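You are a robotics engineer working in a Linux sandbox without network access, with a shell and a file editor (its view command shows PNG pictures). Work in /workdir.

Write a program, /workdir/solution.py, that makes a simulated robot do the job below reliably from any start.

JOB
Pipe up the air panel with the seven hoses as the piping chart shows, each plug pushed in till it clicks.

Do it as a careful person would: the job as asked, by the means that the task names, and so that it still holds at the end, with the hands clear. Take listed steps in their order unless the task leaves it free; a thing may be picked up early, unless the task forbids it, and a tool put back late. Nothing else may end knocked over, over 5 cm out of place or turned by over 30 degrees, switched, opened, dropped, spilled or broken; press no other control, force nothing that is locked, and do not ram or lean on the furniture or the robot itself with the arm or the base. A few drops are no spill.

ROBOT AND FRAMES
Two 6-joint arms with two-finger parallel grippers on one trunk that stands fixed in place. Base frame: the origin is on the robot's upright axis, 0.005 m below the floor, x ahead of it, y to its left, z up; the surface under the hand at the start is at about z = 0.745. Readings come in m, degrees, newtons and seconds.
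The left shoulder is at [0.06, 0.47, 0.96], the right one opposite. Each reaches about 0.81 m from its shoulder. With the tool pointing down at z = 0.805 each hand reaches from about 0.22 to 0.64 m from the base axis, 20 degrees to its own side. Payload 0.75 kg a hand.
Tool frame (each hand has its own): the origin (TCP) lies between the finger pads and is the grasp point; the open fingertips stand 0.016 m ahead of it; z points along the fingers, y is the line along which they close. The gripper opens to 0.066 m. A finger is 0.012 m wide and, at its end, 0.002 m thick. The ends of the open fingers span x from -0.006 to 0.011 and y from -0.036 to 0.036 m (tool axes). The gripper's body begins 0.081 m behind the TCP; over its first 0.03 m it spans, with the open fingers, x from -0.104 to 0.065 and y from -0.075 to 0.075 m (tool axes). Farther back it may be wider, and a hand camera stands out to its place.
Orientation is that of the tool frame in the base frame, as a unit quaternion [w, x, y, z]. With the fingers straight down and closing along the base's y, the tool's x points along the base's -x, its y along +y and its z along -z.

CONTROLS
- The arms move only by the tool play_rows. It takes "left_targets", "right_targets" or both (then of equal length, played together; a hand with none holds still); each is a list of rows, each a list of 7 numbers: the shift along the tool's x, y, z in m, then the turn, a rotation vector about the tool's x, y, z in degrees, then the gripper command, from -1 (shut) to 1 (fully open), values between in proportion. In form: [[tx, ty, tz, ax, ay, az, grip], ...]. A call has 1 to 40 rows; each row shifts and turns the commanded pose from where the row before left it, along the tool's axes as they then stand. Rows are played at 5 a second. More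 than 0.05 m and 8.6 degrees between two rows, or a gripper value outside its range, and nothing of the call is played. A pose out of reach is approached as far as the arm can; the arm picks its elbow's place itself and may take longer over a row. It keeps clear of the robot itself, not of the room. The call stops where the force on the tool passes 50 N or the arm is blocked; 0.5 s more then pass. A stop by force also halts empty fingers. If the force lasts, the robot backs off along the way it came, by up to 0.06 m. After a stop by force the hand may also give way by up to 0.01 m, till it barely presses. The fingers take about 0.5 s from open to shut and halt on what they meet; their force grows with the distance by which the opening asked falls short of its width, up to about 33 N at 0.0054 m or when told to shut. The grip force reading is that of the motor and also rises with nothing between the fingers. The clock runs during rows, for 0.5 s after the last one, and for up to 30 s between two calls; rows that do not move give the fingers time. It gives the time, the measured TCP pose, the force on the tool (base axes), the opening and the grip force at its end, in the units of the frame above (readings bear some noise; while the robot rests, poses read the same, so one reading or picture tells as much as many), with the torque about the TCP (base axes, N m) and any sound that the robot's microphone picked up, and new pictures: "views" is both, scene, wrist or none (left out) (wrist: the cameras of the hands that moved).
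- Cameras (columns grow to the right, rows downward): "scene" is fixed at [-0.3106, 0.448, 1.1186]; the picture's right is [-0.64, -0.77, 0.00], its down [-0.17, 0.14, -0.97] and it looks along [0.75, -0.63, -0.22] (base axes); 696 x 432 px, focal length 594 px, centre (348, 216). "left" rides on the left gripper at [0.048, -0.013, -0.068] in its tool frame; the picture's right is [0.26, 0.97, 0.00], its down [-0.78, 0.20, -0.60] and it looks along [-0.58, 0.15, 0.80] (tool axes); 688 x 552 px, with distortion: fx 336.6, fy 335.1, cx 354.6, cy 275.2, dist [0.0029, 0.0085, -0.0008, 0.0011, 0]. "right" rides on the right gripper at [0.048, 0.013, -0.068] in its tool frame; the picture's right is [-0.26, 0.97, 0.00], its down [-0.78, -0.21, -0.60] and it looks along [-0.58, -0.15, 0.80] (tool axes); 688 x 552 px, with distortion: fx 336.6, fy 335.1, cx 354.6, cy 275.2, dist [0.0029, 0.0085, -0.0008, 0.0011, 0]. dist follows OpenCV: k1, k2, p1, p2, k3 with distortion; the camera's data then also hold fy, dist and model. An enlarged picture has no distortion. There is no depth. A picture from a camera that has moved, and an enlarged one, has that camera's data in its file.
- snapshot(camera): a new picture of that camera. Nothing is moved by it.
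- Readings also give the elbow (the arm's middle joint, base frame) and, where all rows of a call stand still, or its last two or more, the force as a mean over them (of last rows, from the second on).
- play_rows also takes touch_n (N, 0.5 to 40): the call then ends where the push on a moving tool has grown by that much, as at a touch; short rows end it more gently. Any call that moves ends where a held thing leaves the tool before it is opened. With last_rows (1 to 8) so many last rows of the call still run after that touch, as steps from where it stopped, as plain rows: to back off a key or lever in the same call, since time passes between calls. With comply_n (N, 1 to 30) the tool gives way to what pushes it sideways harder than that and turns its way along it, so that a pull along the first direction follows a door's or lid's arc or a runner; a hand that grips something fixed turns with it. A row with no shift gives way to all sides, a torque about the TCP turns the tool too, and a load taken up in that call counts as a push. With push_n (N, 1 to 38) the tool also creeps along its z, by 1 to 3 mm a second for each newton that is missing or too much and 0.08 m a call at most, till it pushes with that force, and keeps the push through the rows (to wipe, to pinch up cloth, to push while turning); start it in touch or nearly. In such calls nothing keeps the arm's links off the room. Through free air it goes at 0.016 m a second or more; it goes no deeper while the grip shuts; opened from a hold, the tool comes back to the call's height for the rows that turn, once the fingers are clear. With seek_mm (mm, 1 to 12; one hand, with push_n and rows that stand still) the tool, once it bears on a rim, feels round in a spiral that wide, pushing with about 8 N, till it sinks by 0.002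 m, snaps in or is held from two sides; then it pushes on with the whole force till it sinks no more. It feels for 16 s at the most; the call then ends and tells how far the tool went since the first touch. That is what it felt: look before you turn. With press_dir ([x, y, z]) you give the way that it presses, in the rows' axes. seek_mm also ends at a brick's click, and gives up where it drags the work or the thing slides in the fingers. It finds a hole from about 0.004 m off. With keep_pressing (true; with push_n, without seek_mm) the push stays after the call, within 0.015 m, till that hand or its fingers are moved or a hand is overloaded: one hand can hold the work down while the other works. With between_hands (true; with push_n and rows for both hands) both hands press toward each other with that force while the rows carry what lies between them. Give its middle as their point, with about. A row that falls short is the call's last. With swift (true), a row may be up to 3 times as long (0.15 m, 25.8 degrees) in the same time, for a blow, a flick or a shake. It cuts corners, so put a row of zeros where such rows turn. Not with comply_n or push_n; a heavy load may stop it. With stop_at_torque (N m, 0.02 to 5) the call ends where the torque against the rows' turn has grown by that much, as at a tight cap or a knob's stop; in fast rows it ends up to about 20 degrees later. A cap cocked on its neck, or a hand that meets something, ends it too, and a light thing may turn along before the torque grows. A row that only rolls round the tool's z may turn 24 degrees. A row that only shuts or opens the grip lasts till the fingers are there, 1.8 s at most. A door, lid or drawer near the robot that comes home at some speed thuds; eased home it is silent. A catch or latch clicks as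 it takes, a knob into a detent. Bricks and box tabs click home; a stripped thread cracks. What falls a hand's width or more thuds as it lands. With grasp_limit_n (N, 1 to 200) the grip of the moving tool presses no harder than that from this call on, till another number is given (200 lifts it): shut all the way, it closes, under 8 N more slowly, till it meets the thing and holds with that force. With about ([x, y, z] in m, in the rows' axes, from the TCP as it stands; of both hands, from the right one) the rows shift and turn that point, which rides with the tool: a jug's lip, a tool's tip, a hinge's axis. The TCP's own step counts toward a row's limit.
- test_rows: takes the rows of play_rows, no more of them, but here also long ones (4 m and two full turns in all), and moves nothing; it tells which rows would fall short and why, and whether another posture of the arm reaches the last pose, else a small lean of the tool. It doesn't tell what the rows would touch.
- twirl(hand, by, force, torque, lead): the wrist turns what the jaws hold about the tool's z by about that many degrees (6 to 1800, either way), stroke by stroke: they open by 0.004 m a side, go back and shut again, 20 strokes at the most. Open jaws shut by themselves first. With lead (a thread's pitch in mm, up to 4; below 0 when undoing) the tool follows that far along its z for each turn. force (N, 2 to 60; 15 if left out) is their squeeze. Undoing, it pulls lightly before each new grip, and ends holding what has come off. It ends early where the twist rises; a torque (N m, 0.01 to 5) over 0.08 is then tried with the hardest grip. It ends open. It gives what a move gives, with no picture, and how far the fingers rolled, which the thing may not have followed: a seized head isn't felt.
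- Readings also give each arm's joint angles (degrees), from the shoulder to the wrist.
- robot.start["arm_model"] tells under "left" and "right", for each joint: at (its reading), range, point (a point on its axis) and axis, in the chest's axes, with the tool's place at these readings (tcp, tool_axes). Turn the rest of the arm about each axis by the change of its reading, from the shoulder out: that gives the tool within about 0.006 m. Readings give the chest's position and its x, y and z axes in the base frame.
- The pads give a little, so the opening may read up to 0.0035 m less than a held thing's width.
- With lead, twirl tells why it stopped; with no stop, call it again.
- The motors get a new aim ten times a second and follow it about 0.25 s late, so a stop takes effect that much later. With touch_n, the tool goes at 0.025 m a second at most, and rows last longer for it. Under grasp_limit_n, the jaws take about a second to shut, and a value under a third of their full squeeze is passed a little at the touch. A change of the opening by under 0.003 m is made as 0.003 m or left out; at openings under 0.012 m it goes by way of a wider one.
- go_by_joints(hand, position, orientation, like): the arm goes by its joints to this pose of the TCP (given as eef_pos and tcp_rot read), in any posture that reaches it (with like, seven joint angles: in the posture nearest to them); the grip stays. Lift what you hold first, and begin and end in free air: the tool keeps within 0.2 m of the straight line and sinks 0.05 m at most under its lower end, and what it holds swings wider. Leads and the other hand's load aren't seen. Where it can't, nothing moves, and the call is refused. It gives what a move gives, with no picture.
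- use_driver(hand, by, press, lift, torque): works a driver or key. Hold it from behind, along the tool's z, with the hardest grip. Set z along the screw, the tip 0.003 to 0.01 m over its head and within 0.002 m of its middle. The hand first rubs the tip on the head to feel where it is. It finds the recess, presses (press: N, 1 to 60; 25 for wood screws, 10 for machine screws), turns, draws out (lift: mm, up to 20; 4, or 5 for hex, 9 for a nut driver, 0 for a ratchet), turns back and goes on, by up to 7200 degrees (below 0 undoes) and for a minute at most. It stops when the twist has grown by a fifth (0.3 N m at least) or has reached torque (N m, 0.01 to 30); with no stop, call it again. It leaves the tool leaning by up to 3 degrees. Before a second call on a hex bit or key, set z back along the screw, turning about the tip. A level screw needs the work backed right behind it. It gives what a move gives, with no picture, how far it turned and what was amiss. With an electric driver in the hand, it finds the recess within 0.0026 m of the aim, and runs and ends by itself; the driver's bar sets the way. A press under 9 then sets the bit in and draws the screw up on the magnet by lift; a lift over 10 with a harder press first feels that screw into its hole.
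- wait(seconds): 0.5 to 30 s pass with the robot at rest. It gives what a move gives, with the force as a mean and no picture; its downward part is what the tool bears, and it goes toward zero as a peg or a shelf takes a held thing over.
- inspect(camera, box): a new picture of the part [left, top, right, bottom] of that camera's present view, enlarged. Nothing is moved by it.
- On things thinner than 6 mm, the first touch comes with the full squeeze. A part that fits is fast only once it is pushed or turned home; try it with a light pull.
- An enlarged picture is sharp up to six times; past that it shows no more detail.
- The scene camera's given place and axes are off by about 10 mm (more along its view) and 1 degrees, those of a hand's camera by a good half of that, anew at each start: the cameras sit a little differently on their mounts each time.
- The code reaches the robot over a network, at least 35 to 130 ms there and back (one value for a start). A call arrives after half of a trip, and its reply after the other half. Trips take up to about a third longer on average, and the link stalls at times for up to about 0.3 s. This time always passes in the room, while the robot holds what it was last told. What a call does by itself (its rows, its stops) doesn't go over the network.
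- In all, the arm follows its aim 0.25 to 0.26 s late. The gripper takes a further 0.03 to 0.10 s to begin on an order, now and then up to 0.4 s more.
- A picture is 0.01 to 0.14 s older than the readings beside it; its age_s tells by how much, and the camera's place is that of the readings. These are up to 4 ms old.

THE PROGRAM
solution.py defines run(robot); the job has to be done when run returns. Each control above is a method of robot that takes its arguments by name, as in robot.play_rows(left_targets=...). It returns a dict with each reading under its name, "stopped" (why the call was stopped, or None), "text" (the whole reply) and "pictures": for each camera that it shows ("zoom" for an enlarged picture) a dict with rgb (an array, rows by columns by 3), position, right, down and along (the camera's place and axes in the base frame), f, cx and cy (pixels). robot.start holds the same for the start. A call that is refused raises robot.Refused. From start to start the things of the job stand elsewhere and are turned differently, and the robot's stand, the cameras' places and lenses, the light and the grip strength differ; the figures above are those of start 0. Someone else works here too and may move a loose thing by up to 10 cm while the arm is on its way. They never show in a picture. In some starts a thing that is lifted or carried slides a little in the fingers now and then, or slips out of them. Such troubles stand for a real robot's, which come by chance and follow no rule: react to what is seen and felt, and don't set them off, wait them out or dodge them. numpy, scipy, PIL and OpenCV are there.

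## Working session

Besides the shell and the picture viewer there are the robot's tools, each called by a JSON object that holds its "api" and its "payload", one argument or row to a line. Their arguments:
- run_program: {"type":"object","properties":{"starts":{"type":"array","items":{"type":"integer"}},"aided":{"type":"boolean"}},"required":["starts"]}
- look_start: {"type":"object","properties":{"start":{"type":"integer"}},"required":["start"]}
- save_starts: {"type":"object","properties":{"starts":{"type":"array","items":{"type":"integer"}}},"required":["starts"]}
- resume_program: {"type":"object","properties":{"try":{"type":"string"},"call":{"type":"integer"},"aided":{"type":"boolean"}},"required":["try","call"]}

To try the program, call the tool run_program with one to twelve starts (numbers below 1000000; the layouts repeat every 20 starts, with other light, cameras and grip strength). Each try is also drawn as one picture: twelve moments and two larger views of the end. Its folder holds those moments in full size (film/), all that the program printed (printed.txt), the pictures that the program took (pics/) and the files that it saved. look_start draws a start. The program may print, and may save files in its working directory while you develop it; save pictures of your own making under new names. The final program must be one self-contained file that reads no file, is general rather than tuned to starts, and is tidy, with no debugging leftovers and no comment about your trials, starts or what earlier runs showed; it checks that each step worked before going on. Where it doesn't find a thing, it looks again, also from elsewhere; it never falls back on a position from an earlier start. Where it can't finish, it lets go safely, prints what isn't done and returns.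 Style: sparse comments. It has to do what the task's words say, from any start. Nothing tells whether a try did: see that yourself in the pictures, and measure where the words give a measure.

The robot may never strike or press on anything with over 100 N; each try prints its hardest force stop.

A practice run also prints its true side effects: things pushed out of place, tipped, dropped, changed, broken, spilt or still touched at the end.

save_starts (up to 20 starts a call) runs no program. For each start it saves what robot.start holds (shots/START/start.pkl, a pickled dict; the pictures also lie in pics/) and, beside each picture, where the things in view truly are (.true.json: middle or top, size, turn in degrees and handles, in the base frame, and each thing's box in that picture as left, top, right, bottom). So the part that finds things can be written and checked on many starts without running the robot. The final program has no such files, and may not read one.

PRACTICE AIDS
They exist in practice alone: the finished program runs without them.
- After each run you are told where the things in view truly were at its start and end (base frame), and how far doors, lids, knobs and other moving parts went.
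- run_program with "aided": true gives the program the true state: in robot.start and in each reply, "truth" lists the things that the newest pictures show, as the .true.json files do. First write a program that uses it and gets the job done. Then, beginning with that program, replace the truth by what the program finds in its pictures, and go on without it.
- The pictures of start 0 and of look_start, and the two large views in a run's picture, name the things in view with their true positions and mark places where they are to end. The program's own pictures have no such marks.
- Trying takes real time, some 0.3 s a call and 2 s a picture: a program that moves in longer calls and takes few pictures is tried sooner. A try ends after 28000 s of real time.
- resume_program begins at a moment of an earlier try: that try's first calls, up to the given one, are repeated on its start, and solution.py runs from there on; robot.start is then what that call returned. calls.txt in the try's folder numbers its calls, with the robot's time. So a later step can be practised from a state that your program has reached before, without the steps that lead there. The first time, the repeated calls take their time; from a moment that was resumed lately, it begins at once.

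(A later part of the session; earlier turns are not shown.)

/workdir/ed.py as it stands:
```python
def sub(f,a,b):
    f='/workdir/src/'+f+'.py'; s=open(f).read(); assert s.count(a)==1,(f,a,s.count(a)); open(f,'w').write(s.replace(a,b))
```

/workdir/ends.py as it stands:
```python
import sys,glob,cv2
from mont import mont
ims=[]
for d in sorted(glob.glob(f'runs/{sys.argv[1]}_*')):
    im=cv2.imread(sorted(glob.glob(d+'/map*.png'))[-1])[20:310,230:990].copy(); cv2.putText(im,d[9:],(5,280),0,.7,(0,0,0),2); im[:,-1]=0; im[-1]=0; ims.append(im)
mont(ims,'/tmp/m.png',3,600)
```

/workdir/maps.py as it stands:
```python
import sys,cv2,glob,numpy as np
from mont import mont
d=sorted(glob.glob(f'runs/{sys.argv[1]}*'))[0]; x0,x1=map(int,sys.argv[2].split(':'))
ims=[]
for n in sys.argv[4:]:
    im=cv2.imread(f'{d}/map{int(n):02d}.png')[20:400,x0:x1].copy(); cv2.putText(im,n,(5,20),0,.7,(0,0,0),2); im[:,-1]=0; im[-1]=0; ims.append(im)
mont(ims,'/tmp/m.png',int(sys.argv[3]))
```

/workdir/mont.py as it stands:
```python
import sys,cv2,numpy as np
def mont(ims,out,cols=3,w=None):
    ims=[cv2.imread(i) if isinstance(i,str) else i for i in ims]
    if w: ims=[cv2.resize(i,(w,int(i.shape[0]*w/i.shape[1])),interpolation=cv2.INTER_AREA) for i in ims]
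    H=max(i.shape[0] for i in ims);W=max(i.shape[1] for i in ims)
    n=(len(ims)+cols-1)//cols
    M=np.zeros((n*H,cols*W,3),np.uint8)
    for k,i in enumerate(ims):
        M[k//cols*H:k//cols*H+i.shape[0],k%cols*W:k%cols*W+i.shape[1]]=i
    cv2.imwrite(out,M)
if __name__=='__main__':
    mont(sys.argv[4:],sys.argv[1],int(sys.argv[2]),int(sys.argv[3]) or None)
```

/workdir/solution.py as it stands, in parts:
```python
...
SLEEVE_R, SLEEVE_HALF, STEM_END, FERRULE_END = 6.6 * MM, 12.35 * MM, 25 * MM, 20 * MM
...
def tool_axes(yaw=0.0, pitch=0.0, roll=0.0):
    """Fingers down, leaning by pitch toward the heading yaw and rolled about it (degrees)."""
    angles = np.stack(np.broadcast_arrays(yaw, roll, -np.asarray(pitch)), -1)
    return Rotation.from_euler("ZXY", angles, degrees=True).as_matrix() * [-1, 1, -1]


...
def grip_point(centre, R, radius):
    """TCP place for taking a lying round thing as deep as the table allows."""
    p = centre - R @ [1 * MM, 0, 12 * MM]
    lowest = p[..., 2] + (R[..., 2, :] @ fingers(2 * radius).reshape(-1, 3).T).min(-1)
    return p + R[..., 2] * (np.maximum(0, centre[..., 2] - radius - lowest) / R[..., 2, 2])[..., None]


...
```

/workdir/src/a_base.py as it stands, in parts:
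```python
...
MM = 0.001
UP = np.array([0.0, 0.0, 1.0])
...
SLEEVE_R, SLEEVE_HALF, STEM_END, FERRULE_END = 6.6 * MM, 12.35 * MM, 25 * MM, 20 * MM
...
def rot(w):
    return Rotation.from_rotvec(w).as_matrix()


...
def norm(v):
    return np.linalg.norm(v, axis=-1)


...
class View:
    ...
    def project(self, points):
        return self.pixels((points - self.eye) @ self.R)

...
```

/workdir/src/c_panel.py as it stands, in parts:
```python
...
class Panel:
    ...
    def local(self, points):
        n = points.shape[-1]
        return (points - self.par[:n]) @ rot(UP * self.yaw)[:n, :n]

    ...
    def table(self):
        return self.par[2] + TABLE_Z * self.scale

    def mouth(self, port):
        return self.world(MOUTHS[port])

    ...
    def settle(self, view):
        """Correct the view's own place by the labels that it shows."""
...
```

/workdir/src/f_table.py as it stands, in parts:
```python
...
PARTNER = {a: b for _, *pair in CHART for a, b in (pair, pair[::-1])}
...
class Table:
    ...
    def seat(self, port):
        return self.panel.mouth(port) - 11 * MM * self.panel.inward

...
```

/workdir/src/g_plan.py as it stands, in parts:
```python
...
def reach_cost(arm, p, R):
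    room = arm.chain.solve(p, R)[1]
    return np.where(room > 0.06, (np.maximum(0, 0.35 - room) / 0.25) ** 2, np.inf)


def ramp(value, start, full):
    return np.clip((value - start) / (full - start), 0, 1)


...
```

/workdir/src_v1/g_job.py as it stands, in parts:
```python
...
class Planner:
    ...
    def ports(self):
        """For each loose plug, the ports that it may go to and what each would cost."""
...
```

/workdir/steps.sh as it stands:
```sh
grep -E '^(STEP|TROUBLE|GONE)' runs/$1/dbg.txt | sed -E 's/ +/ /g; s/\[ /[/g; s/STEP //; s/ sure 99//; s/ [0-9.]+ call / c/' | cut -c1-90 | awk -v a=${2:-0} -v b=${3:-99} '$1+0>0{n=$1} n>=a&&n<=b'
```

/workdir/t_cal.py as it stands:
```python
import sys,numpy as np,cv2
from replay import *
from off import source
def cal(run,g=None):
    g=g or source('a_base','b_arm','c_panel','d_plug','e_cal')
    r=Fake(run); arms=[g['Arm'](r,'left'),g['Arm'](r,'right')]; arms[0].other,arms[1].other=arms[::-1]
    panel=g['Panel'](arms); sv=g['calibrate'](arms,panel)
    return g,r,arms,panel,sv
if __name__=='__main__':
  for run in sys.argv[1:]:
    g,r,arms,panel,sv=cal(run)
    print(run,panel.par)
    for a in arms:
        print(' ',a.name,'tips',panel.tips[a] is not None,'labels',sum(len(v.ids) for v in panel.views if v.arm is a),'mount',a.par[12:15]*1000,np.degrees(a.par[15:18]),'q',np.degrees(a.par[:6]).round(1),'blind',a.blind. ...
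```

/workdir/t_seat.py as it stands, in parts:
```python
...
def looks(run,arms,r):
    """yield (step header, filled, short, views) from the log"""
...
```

View /tmp/a.png

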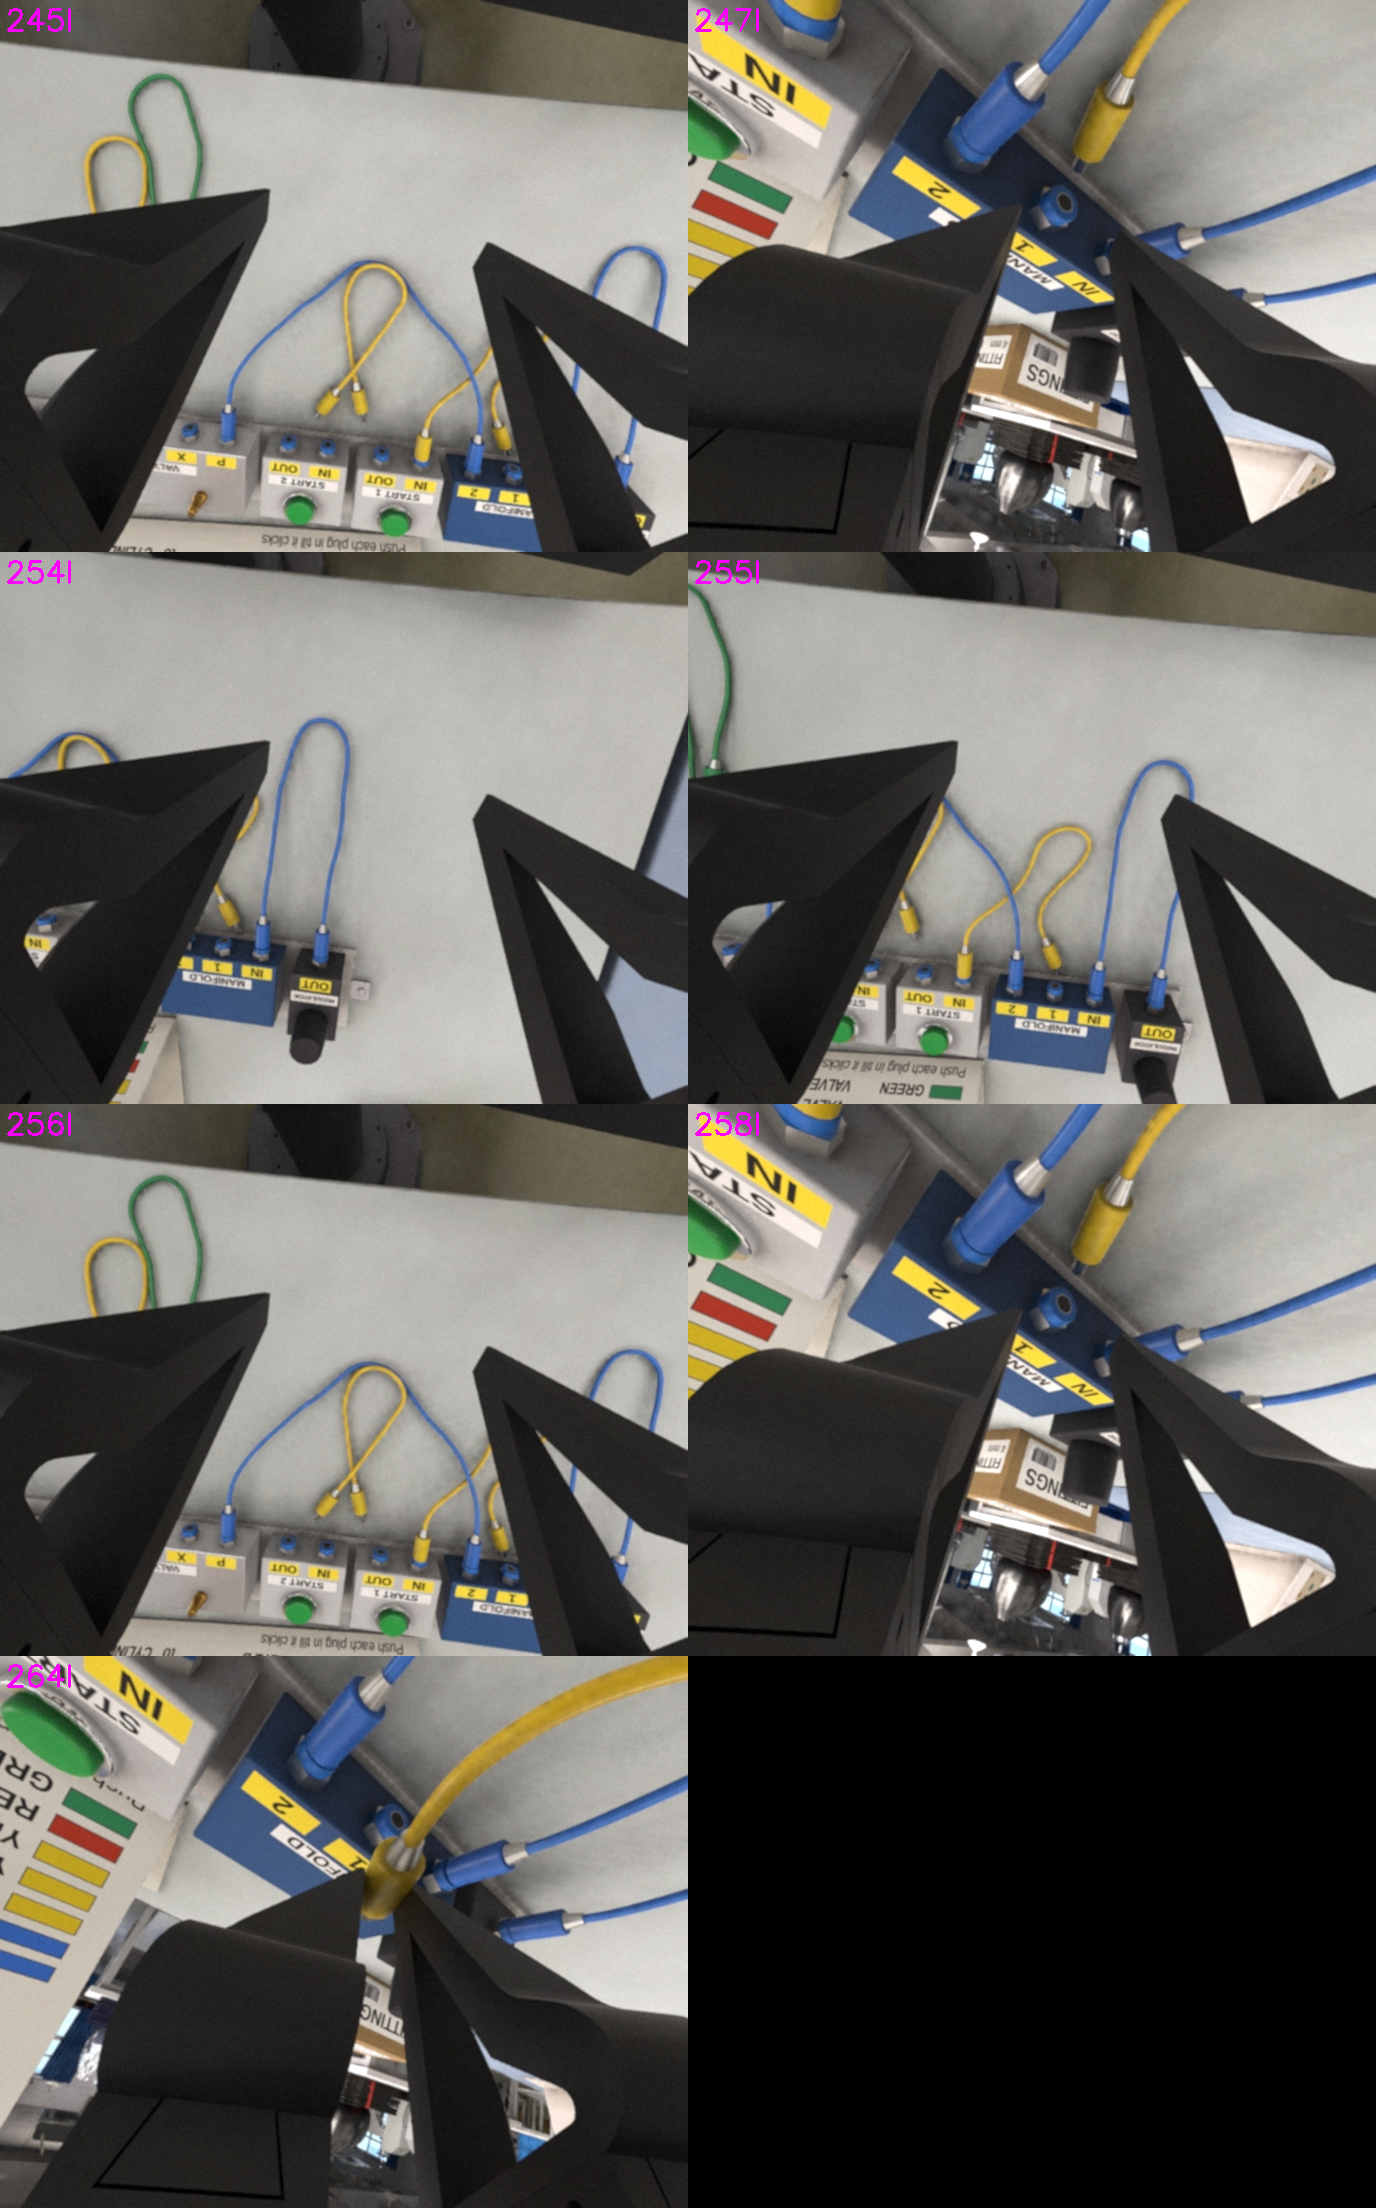

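View /tmp/m.png

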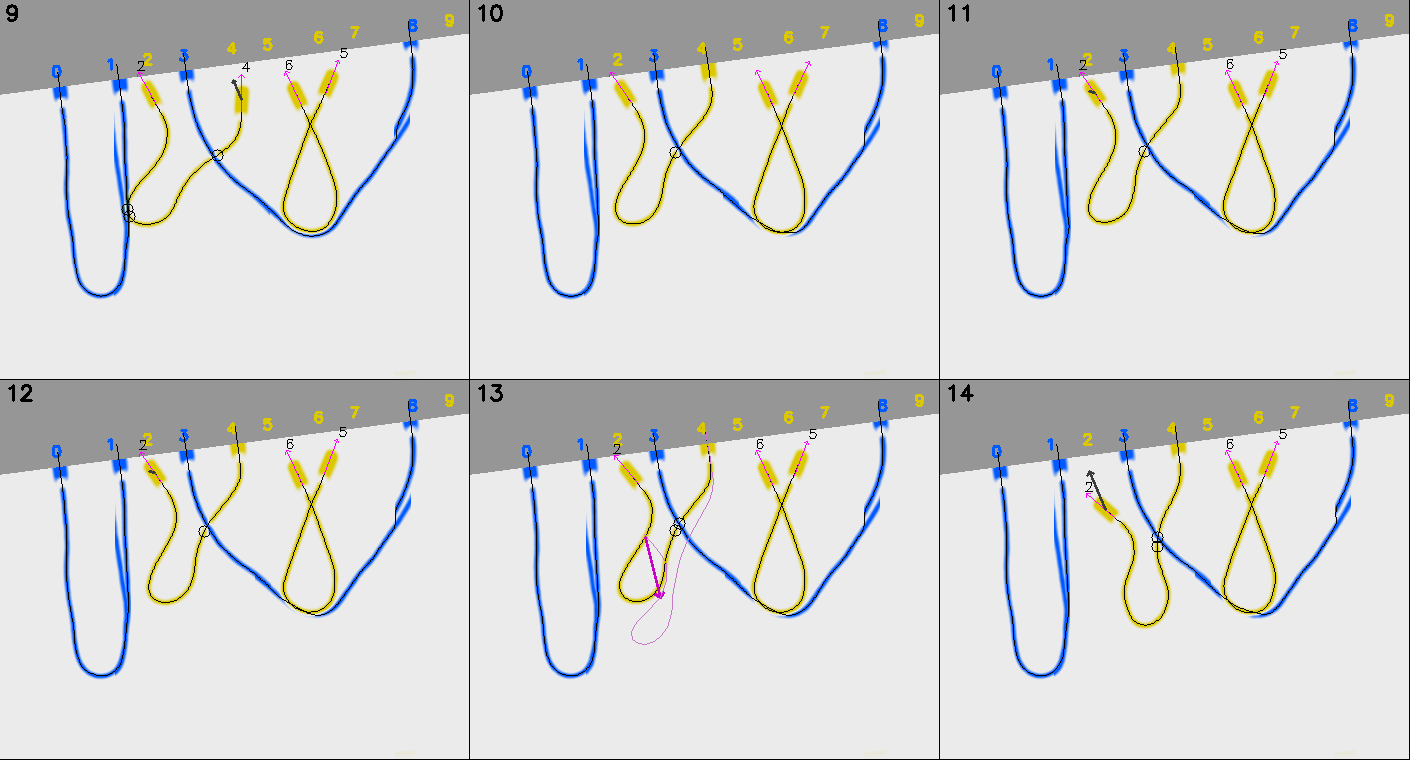

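```bash
cd /workdir && cp -r src src_v3 && python - <<'E'
import numpy as np, solution as S
from solution import *
for pitch in (0,10,15,20,25,30):
    out=[]
    for roll in (0,8,15):
        R=tool_axes(0,pitch,roll); c=np.array([.4,0,.75]); p=grip_point(c,R,SLEEVE_R); out.append((R.T@(c-p))[2]*1000)
    print(pitch,np.array(out))
E
for d in runs/02[01]_start*; do awk '/^STEP.*connect/{n=NF; key=$(n-3)" "$(n-2); first=1} /^ +hold/&&first{gsub(/[\[\]]/," "); print key, $2,$4; first=0}' $d/dbg.txt 2>/dev/null; done | python -c "
import sys,collections,numpy as np
D=collections.defaultdict(list)
for l in sys.stdin:
    a=l.split(); D[(int(a[0]),abs(int(a[1])))].append([float(a[2]),float(a[3])])
for k in sorted(D): v=np.array(D[k]); print(k,len(v),v.mean(0).round(1),v[:,1].max())
"
```

```text
0 [12. 12. 12.]
10 [12.   12.   12.64]
15 [12.   12.23 13.19]
20 [12.   12.74 13.73]
25 [12.   13.24 14.27]
30 [12.42 13.74 14.81]
(10, 0) 27 [ 0.1 11.4] 12.57
(15, 0) 182 [-0.  11.5] 16.73
(15, 8) 4 [ 1.4 11.6] 12.54
(15, 15) 1 [-3.8 14.9] 14.86
(20, 0) 36 [ 0.3 12.1] 14.5
(20, 8) 8 [ 1.8 13.2] 14.46
(20, 15) 1 [ 1.  14.9] 14.89
(25, 0) 5 [ 0.1 12.5] 12.85
(25, 8) 3 [ 1.1 13.8] 13.97
(25, 15) 1 [ 3.1 13.2] 13.16
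(30, 0) 2 [ 3.6 12.8] 13.72
(30, 8) 1 [8.8 9.4] 9.42
(30, 15) 2 [ 3.1 15.7] 15.7
```

```bash
cd /workdir && python ends.py 021; cp /tmp/m.png /tmp/a.png; sh steps.sh 021_start22 0 14; python maps.py 021_start22 380:1000 3 1 2 3 4 5 6 9 10 11
```

```text
1 c38 shift blue [8, 3] left hose [339. 103.] -> [294. 88.] 0.034
2 c52 shift green [11, 13] right hose [291. -37.] -> [276. -82.] 0.034
3 c69 connect yellow [418. -136.] 15 to 9 right 20 0
4 c99 shift yellow [7, 9] right plug [444. -88.] -> [384. -28.] 0.085
5 c115 connect yellow [386. -40.] -35 to 7 left 20 0 sure 87
6 c139 connect red [414. -204.] 30 to 10 right 15 0
7 c167 connect red [461. -287.] -60 to 12 right 15 0
8 c192 connect green [433. -43.] 25 to 13 right 15 0
9 c220 connect green [403. -3.] 85 to 11 right 15 0
10 c249 shift blue [8, 3] left plug [489. 111.] -> [444. 21.] 0.034
11 c266 connect yellow [472. 174.] 15 to 5 left 15 0
12 c293 shift yellow [6, 5] left hose [391. 200.] -> [436. 305.] 0.085
13 c306 shift yellow [6, 5] left hose [465. 287.] -> [510. 302.] 0.034
14 c318 connect yellow [447. 239.] -130 to 6 left 15 0
```

View /tmp/a.png

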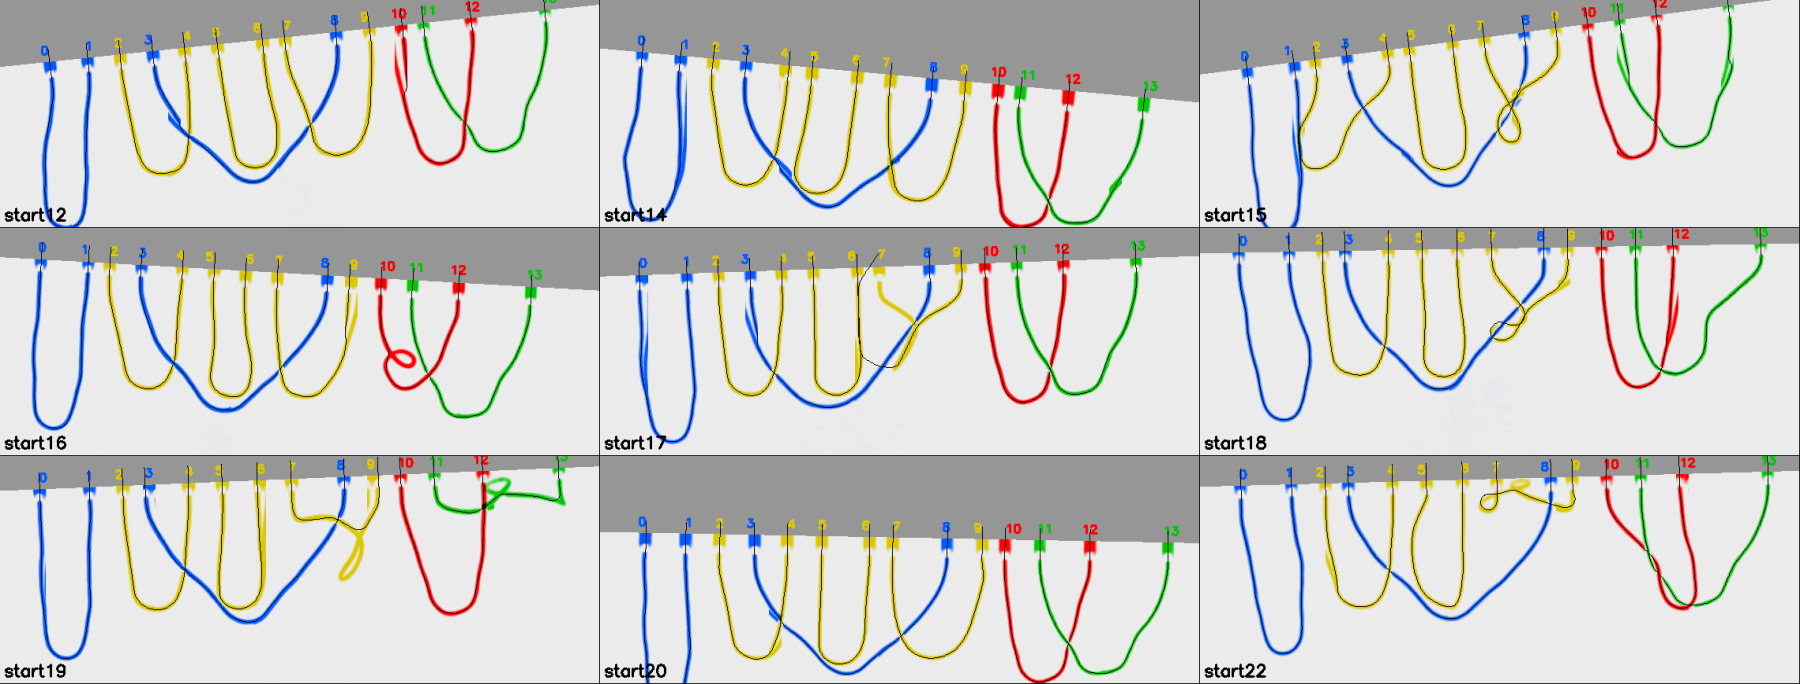

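View /tmp/m.png

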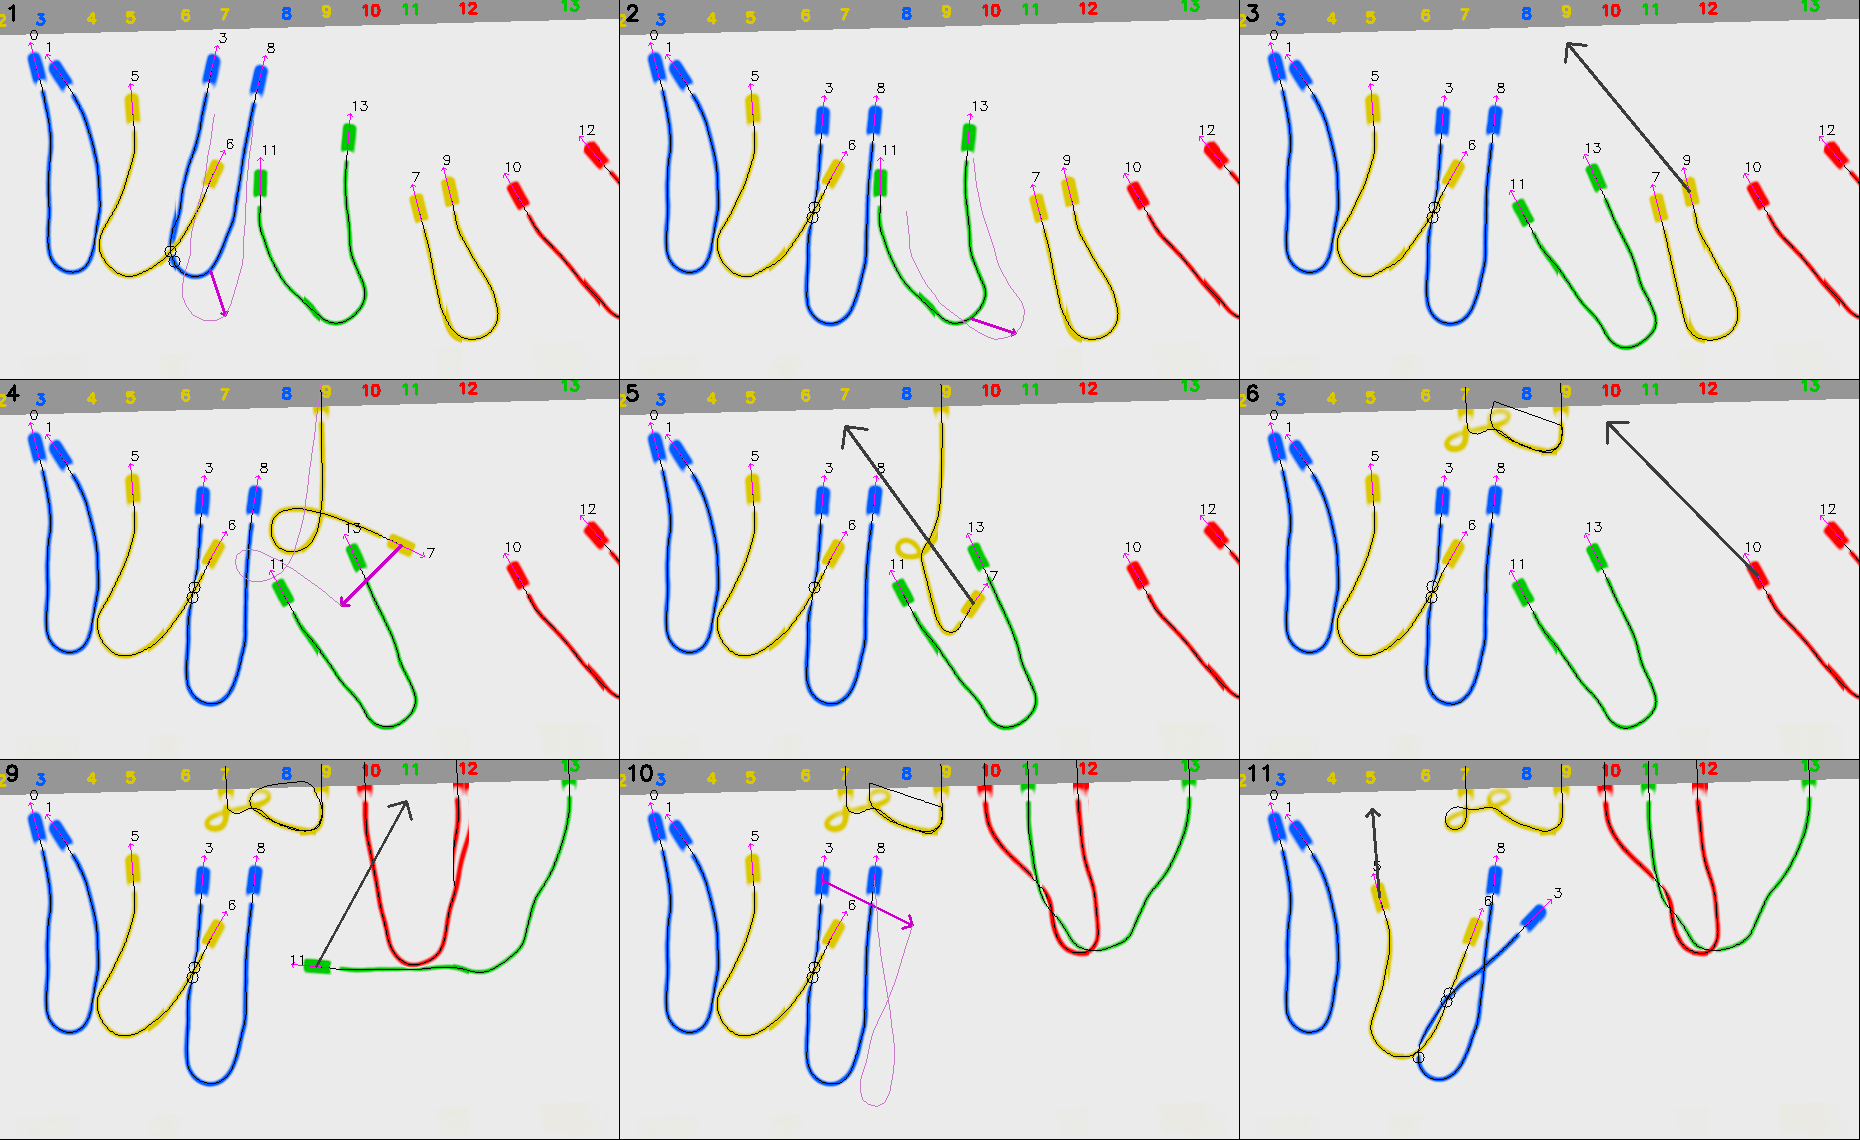

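```bash
cd /workdir && for s in 15 16 17 18 19; do echo == $s; sh steps.sh 021_start$s | grep -E "to (7|9) |\[(7, 9|9, 7)\]" ; done; sh steps.sh 021_start16 | grep red;  sh steps.sh 021_start19 | grep -E "green"
```

```text
== 15
19 c392 connect yellow [480. -35.] 0 to 9 left 25 -8
20 c426 connect yellow [476. -39.] -45 to 7 left 20 0
== 16
10 c251 shift yellow [7, 9] right hose [320. -291.] -> [260. -111.] 0.034
16 c392 connect yellow [341. -152.] -10 to 7 right 15 0
17 c415 shift yellow [9, 7] right hose [365. -128.] -> [500. -173.] 0.034
18 c427 shift yellow [9, 7] right hose [436. -210.] -> [466. -165.] 0.034
19 c439 connect yellow [479. -198.] -55 to 9 right 15 0
== 17
10 c252 connect yellow [499. -119.] 5 to 9 right 20 0
11 c280 connect yellow [520. -30.] -60 to 7 left 30 0
== 18
14 c362 connect yellow [494. -169.] 5 to 9 right 20 0
15 c389 shift yellow [7, 9] right hose [494. -72.] -> [404. -42.] 0.034
16 c403 shift yellow [7, 9] right hose [492. -54.] -> [402. -24.] 0.034
18 c435 connect yellow [413. -74.] -95 to 7 left 20 8
== 19
11 c259 connect yellow [480. -59.] 5 to 7 left 30 -15
12 c280 connect yellow [441. -138.] -25 to 9 right 20 0
13 c304 connect yellow [507. -62.] -75 to 7 left 30 15
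14 c324 shift yellow [7, 9] left hose [504. -28.] -> [519. 122.] 0.085
15 c340 connect yellow [543. 100.] -50 to 7 left 20 0
20 c465 connect red [321. -340.] -55 to 10 right 15 0
21 c474 connect red [313. -302.] -110 to 12 right 15 0
22 c503 shift red [10, 12] right hose [435. -208.] -> [480. -193.] 0.034
23 c517 shift red [10, 12] right hose [473. -212.] -> [458. -122.] 0.085
24 c530 shift red [10, 12] right hose [462. -191.] -> [387. -146.] 0.034
25 c544 connect red [343. -196.] -155 to 10 right 15 8
17 c383 shift green [11, 13] right hose [446. -66.] -> [326. -141.] 0.034
18 c400 connect green [346. -49.] 145 to 11 right 15 0
19 c428 shift green [13, 11] right hose [483. -43.] -> [408. -88.] 0.034
20 c445 connect green [392. -1.] 120 to 13 right 15 0
```

```bash
cd /workdir && cat > maps2.py <<'E'
import sys,cv2,glob,numpy as np
from mont import mont
ims=[]
x0,x1=map(int,sys.argv[1].split(':'))
for spec in sys.argv[3:]:
    run,ns=spec.split(':')
    d=sorted(glob.glob(f'runs/{run}*'))[0]
    for n in ns.split(','):
        im=cv2.imread(f'{d}/map{int(n):02d}.png')[20:400,x0:x1].copy(); cv2.putText(im,run[9:]+':'+n,(5,370),0,.7,(0,0,0),2); im[:,-1]=0; im[-1]=0; ims.append(im)
mont(ims,'/tmp/m.png',int(sys.argv[2]))
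E
python maps2.py 560:1000 4 021_start15:19,20 021_start17:10,11 021_start18:14,15,16,18 021_start19:11,12,13,15 021_start19:17,18,19,20
```

```text
(no output)
```

View /tmp/m.png

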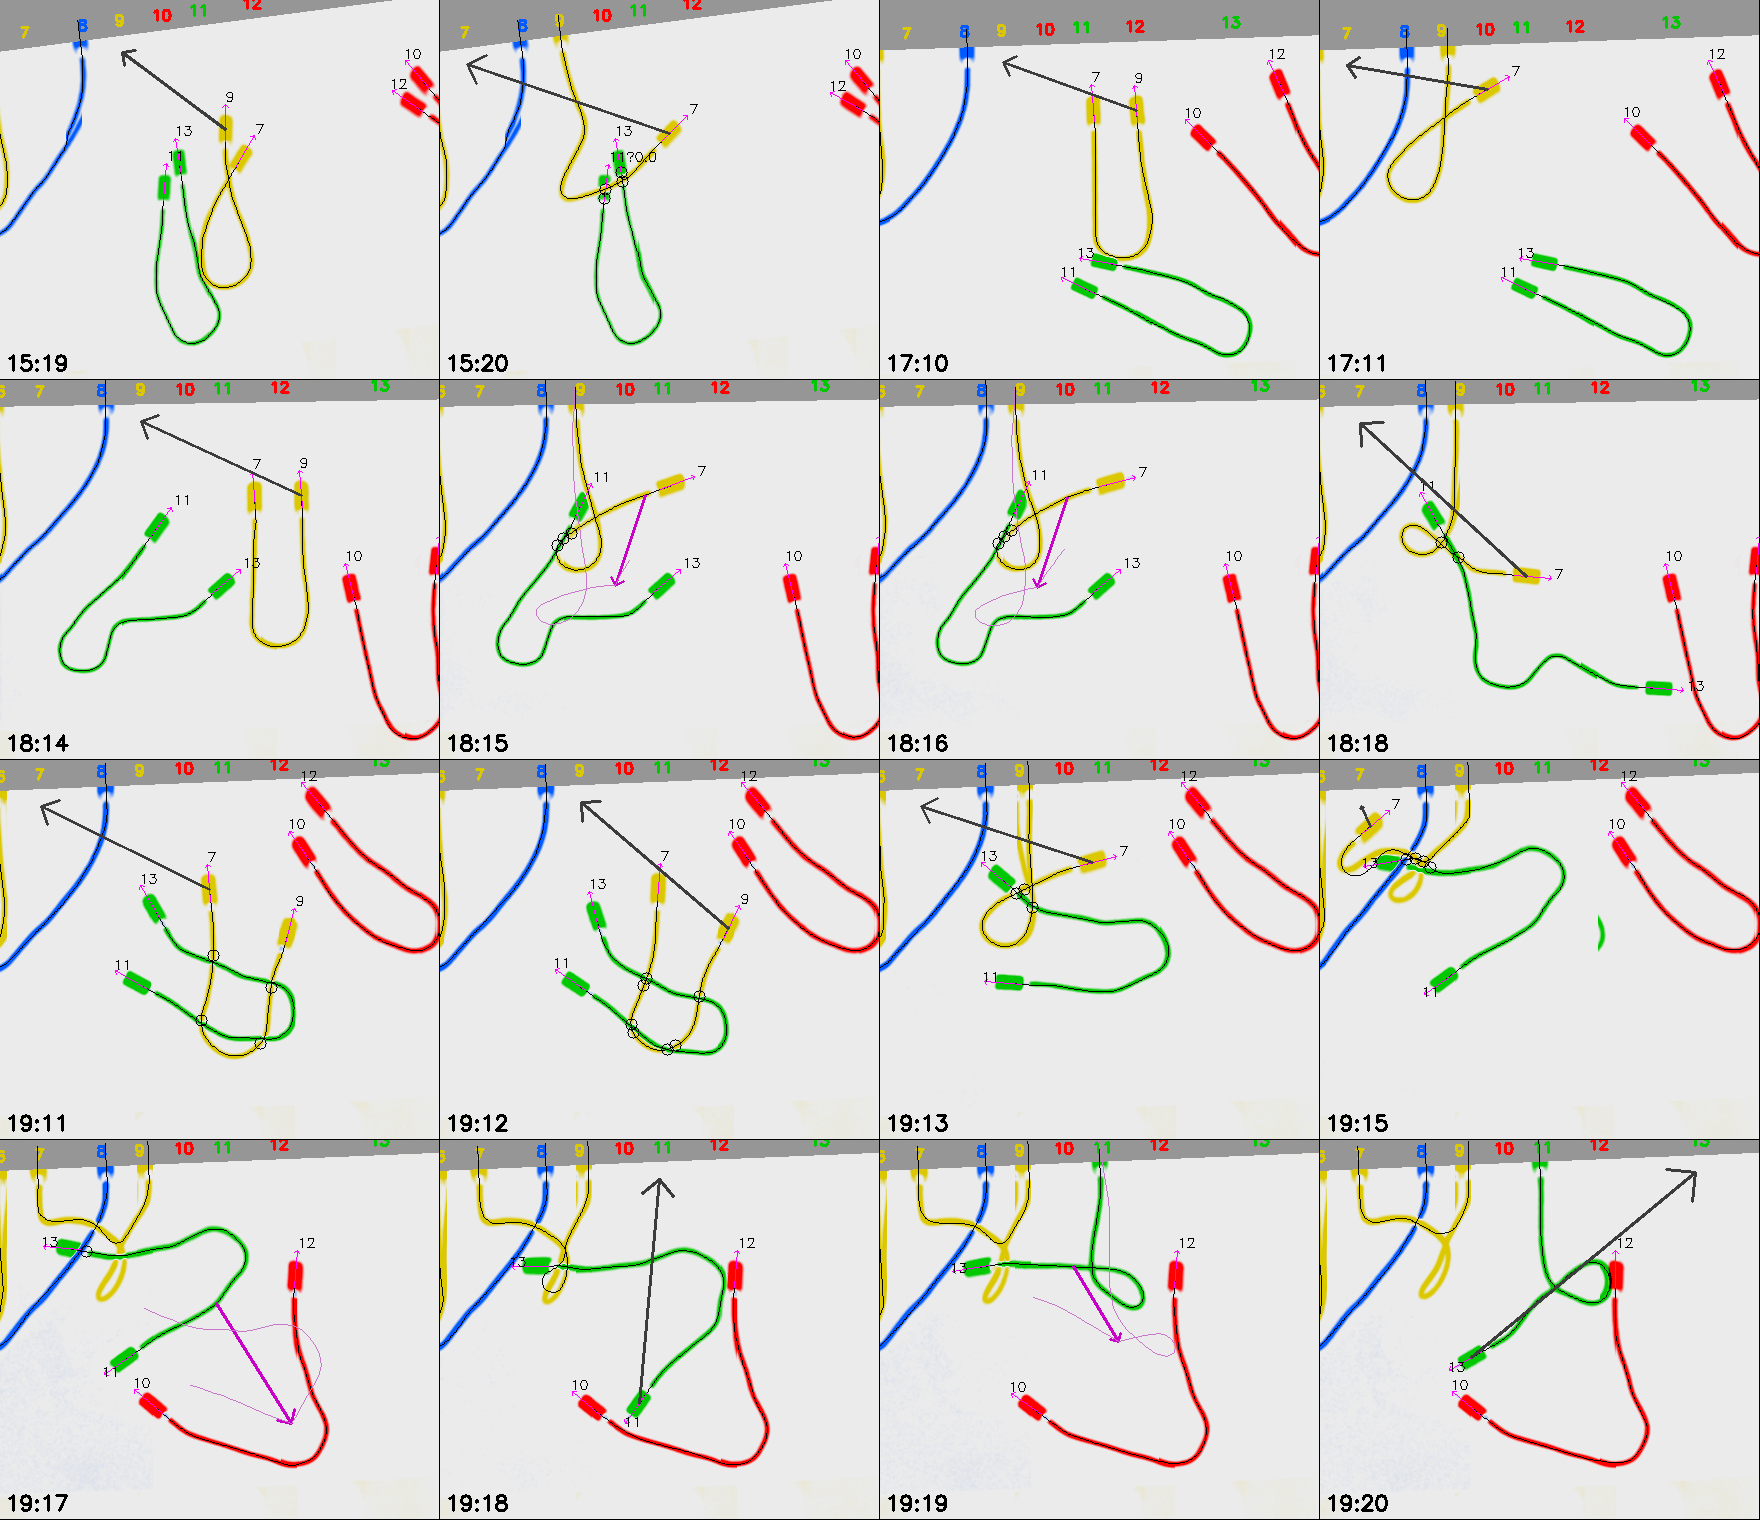

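```bash
cd /workdir && python - <<'E'
from ed import sub
sub('g_plan','''        at_trunk = np.minimum(norm(p[..., :2]), norm((p - 0.1 * R[..., 2])[..., :2])) < 0.265
        return np.where(hits.any(-1) | at_trunk, np.inf, reach_cost(arm, p, R))
''','''        at_trunk = np.minimum(norm(p[..., :2]), norm((p - 0.1 * R[..., 2])[..., :2])) < 0.265
        return np.where(hits.any(-1) | at_trunk | self.meets_plug(p, R, radius), np.inf, reach_cost(arm, p, R))

    def meets_plug(self, p, R, radius):
        """Whether the fingers, which thicken toward the hand, would meet a plug that sits in its port."""
        plugs = np.reshape([self.table.seat(port) - out * self.panel.inward
                            for port in self.table.filled for out in (0, SLEEVE_HALF)], (-1, 3))
        x, y, z = np.moveaxis((plugs - p[..., None, :]) @ R, -1, 0)
        return ((np.abs(x) < 0.016 - 0.3 * z) & (np.abs(y) < radius + 0.02 - 0.47 * z)).any(-1)
''')
sub('g_plan','''+ (roll / 11) ** 2 + ((pitch - 15) / 14) ** 2)''','''+ (roll / 11) ** 2 + ((pitch - 15) / 14) ** 2 + (roll * pitch / 210) ** 2)''')
sub('g_plan','''cost += 2 * ramp((mate[1] - seat[1]) * np.sign(port - PARTNER[port]), 0.035, -0.01)''','''aside = (mate[1] - seat[1]) * np.sign(port - PARTNER[port])
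            cost += 1.5 * ramp(aside, 0.035, 0) + 4 * ramp(aside, 0.005, -0.02)''')
sub('g_plan','''        for k in hose.free:
            place, (x, y) = lines[:, k], local[:, k].T''','''        cost = cost + 2 * ramp((local[:, 0, 1] - local[:, -1, 1]) * np.sign(hose.ports[1] - hose.ports[0]), 0.02, -0.01)
        for k in hose.free:
            place, (x, y) = lines[:, k], local[:, k].T''')
sub('g_plan','''        before = {(a, b): harm[a, b] + caught[a].get(b, 0) + 6 * (len(a.free) > len(b.free)) for a, b in harm}''','''        before = {(a, b): harm[a, b] + caught[a].get(b, 0) + (b in a.covers) + 6 * (len(a.free) > len(b.free))
                  for a, b in harm}''')
E
cat t_seat3.py; cat replay.py; sh steps.sh 021_start14 | grep -B2 -A2 AGAIN | head -20; grep sits runs/021_start14/dbg.txt
```

```text
from t_seat import *
for run in sys.argv[1:]:
    g,r,arms,panel,sv=cal(run); globals().update({k:g[k] for k in ('MM','rot','UP','ndi')})
    res={}
    for n,filled,short,vs in looks(run,arms,r):
        for v in vs: panel.settle(v)
        for port,c in filled.items():
            m=panel.mouth(port); v=min(vs,key=lambda v:abs(v.eye[1]-m[1]))
            if abs(v.eye[1]-m[1])>.075: continue
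            out=np.arange(17,33,.2)*MM
            pale=ndi.map_coordinates(v.rgb.min(2).astype(float),v.project(m-out[:,None]*panel.inward).T[::-1],order=1)
            e=out[ndi.gaussian_filter1d(pale,5,order=1).argmax()]
            res.setdefault((port,port in short),[]).append(e*1e3/panel.scale)
    print(run,' '.join('%d%s:%.1f-%.1f'%(p,'SHORT'*sh,min(x),max(x)) for (p,sh),x in sorted(res.items())))
import pickle,sys,cv2,numpy as np,glob
def load(run):
    d=sorted(glob.glob(f'/workdir/runs/{run}*'))[0]
    f=open(d+'/log.pkl','rb'); out=[]
    while True:
        try: x=pickle.load(f)
        except Exception: return out
        out+=x if isinstance(x,list) else [x]
def full(r):
    return {**r,'pictures':{h:{**p,'rgb':cv2.imdecode(p['rgb'],1)} for h,p in r['pictures'].items()}}
class End(BaseException): pass
class Fake:
    replay=True
    class Refused(Exception): pass
    def __init__(s,run,stop=None):
        s.log=load(run);s.start=full(s.log[0][2]);s.i=0;s.stop=stop or len(s.log)
    def __getattr__(s,name):
        def f(**k):
            s.i+=1
            if s.i>=s.stop: raise End()
            n,k0,r=s.log[s.i]
            if n!=name or [a for a in k if 'targets' in a]!=[a for a in k0 if 'targets' in a]: print('DIVERGED at',s.i,n,name); raise End()
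            return full(r)
        return f
if __name__=='__main__':
    g={};exec(open(sys.argv[2] if len(sys.argv)>2 else '/workdir/solution.py').read(),g)
    try: g['run'](Fake(sys.argv[1]))
    except End: pass
6 c159 connect blue [494. 223.] 5 to 0 left 15 0
7 c191 connect yellow [359. 70.] 55 to 4 left 15 0
8 c227 press 0 left AGAIN
9 c261 connect yellow [326. 113.] 105 to 2 left 15 0
10 c289 press 0 left AGAIN
11 c323 press 0 left AGAIN
12 c356 press 0 left AGAIN
13 c390 connect blue [474. -197.] -5 to 8 right 15 0
14 c417 connect blue [458. -151.] 10 to 3 right 20 0
  sits 15.417812367358012 [ 1.89 -0.17] 0.77 -12.0
  sits 15.398749907994892 [ 2.03 -0.71] 0.77 -12.0
  sits 15.409716197322824 [ 1.85 -1.16] 0.75 -12.0
  sits 15.218273125411068 [ 1.9  -1.04] 0.77 -12.0
  sits 11.784751476023684 [ 0.02 -1.45] 0.95 -24.0
```

```bash
cd /workdir && cat t_seat.py t_seat2.py; grep panel runs/021_start14/dbg.txt; ls runs/021_start14/d08*; timeout 500 python t_seat3.py 021_start14 2>&1 | tail -3
```

```text
from t_cal import *
import re
def looks(run,arms,r):
    """yield (step header, filled, short, views) from the log"""
    txt=open(f'runs/{run}/dbg.txt').read().split('STEP ')[1:]
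    calls=[int(re.search(r'call (\d+)',s)[1]) for s in txt]+[len(r.log)-1]
    filled={};short=set()
    for s,a,b in zip(txt,calls,calls[1:]):
        m=re.search(r'connect (\w+).* to (\d+)',s.split('\n')[0]); p=re.search(r'press (\d+)',s)
        if m and 'TROUBLE' not in s:
            filled[int(m[2])]=m[1]
            if 'click' not in s: short.add(int(m[2]))
            else: short.discard(int(m[2]))
        if p and 'click' in s: short.discard(int(p[1]))
        vs=[]
        for i in range(a+1,b+1):
            for arm in arms:
                rep=r.log[i][2]
                if arm.name in rep['pictures'] and rep[arm.name+'_eef_pos'][2]>.9: arm.read(full(rep)); vs.append(arm.view())
        yield s.split()[0],dict(filled),set(short),vs
if __name__=='__main__':
  for run in sys.argv[1:]:
    g,r,arms,panel,sv=cal(run); globals().update({k:g[k] for k in ('MM','rot','UP','STEM_END','fit_sleeve')})
    res={}
    for n,filled,short,vs in looks(run,arms,r):
        for v in vs: panel.settle(v)
        for port,c in filled.items():
            centre=panel.mouth(port)+(.013-STEM_END*panel.scale)*panel.inward
            v=min(vs,key=lambda v:abs(v.eye[1]-centre[1]))
            if abs(v.eye[1]-centre[1])>.075: continue
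            s,_,q=fit_sleeve(v,c,centre,rot(UP*panel.yaw),np.array([.004,.001,.0001,.001,.001]),panel.scale,4*MM,False)
            res.setdefault((port,port in short),[]).append(((s-centre)@panel.inward*1e3+13,q))
    print(run,' '.join('%d%s:%.1f-%.1f(%.1f)'%(p,'SHORT'*sh,min(x)[0],max(x)[0],min(q for _,q in x)) for (p,sh),x in sorted(res.items())))
from t_seat import *
from mont import mont
from scipy import ndimage as ndi
rows=[]
for run in sys.argv[1:]:
    g,r,arms,panel,sv=cal(run); globals().update({k:g[k] for k in ('MM','rot','UP','STEM_END','fit_sleeve')})
    tiles={}
    for n,filled,short,vs in looks(run,arms,r):
        for v in vs: panel.settle(v)
        for port,c in filled.items():
            m=panel.mouth(port); v=min(vs,key=lambda v:abs(v.eye[1]-m[1]))
            if abs(v.eye[1]-m[1])>.075: continue
            P=m+np.stack(np.broadcast_arrays(np.arange(20,-50,-.25)[:,None],np.arange(12,-12,-.25)[None],0),-1)*MM@rot(UP*panel.yaw).T
            im=cv2.remap(v.rgb,np.float32(v.project(P)),None,cv2.INTER_CUBIC)[...,::-1].copy()
            cv2.putText(im,str(port)+'S'*(port in short),(2,270),0,.5,(0,0,0),1); im[80::40,:8]=255
            tiles[port,port not in short]=im
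    rows.append(np.hstack([tiles[k] for k in sorted(tiles)]))
mont(rows,'/tmp/m.png',1)
panel [556.56 172.98 780.93  -5.17 100.49]
runs/021_start14/d08_1s.jpg
  tips right [-0.74   1.239  1.   ] [0.088 0.187 2.065]
  tips left [ 1.04  -2.017  1.124] [0.09  0.208 3.235]
021_start14 0:20.5-26.1 1:21.1-22.1 2:22.9-23.3 3:21.7-21.9 3SHORT:24.7-24.7 4:21.3-23.1 5:22.3-22.5 6:22.7-23.1 7:23.5-23.9 8:22.3-22.9 9:22.9-23.1 10:22.9-23.1 11:22.9-22.9 12:22.9-23.3 13:23.1-23.1
```

```bash
cd /workdir && cat > t_seat4.py <<'E'
from t_seat import *
from mont import mont
run=sys.argv[1]; port=int(sys.argv[2])
g,r,arms,panel,sv=cal(run); globals().update({k:g[k] for k in ('MM','rot','UP','ndi')})
tiles=[]
for n,filled,short,vs in looks(run,arms,r):
    if port not in filled or not vs: continue
    m=panel.mouth(port); v=min(vs,key=lambda v:abs(v.eye[1]-m[1]))
    if abs(v.eye[1]-m[1])>.075: continue
    panel.settle(v)
    P=m+np.stack(np.broadcast_arrays(np.arange(20,-50,-.25)[:,None],np.arange(16,-16,-.25)[None],0),-1)*MM@rot(UP*panel.yaw).T
    im=cv2.remap(v.rgb,np.float32(v.project(P)),None,cv2.INTER_CUBIC)[...,::-1].copy()
    out=np.arange(17,33,.2)*MM
    pale=ndi.map_coordinates(v.rgb.min(2).astype(float),v.project(m-out[:,None]*panel.inward).T[::-1],order=1)
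    e=out[ndi.gaussian_filter1d(pale,5,order=1).argmax()]
    cv2.putText(im,n+' %.1f'%(e*1e3),(2,270),0,.5,(0,0,0),1); im[80::40,:8]=255; im[::6,64]=(0,0,255)
    tiles.append(im)
mont([np.hstack(tiles[:12])],'/tmp/m.png',1)
E
python t_seat4.py 021_start14 0 | tail -1
```

```text
  tips left [ 1.04  -2.017  1.124] [0.09  0.208 3.235]
```

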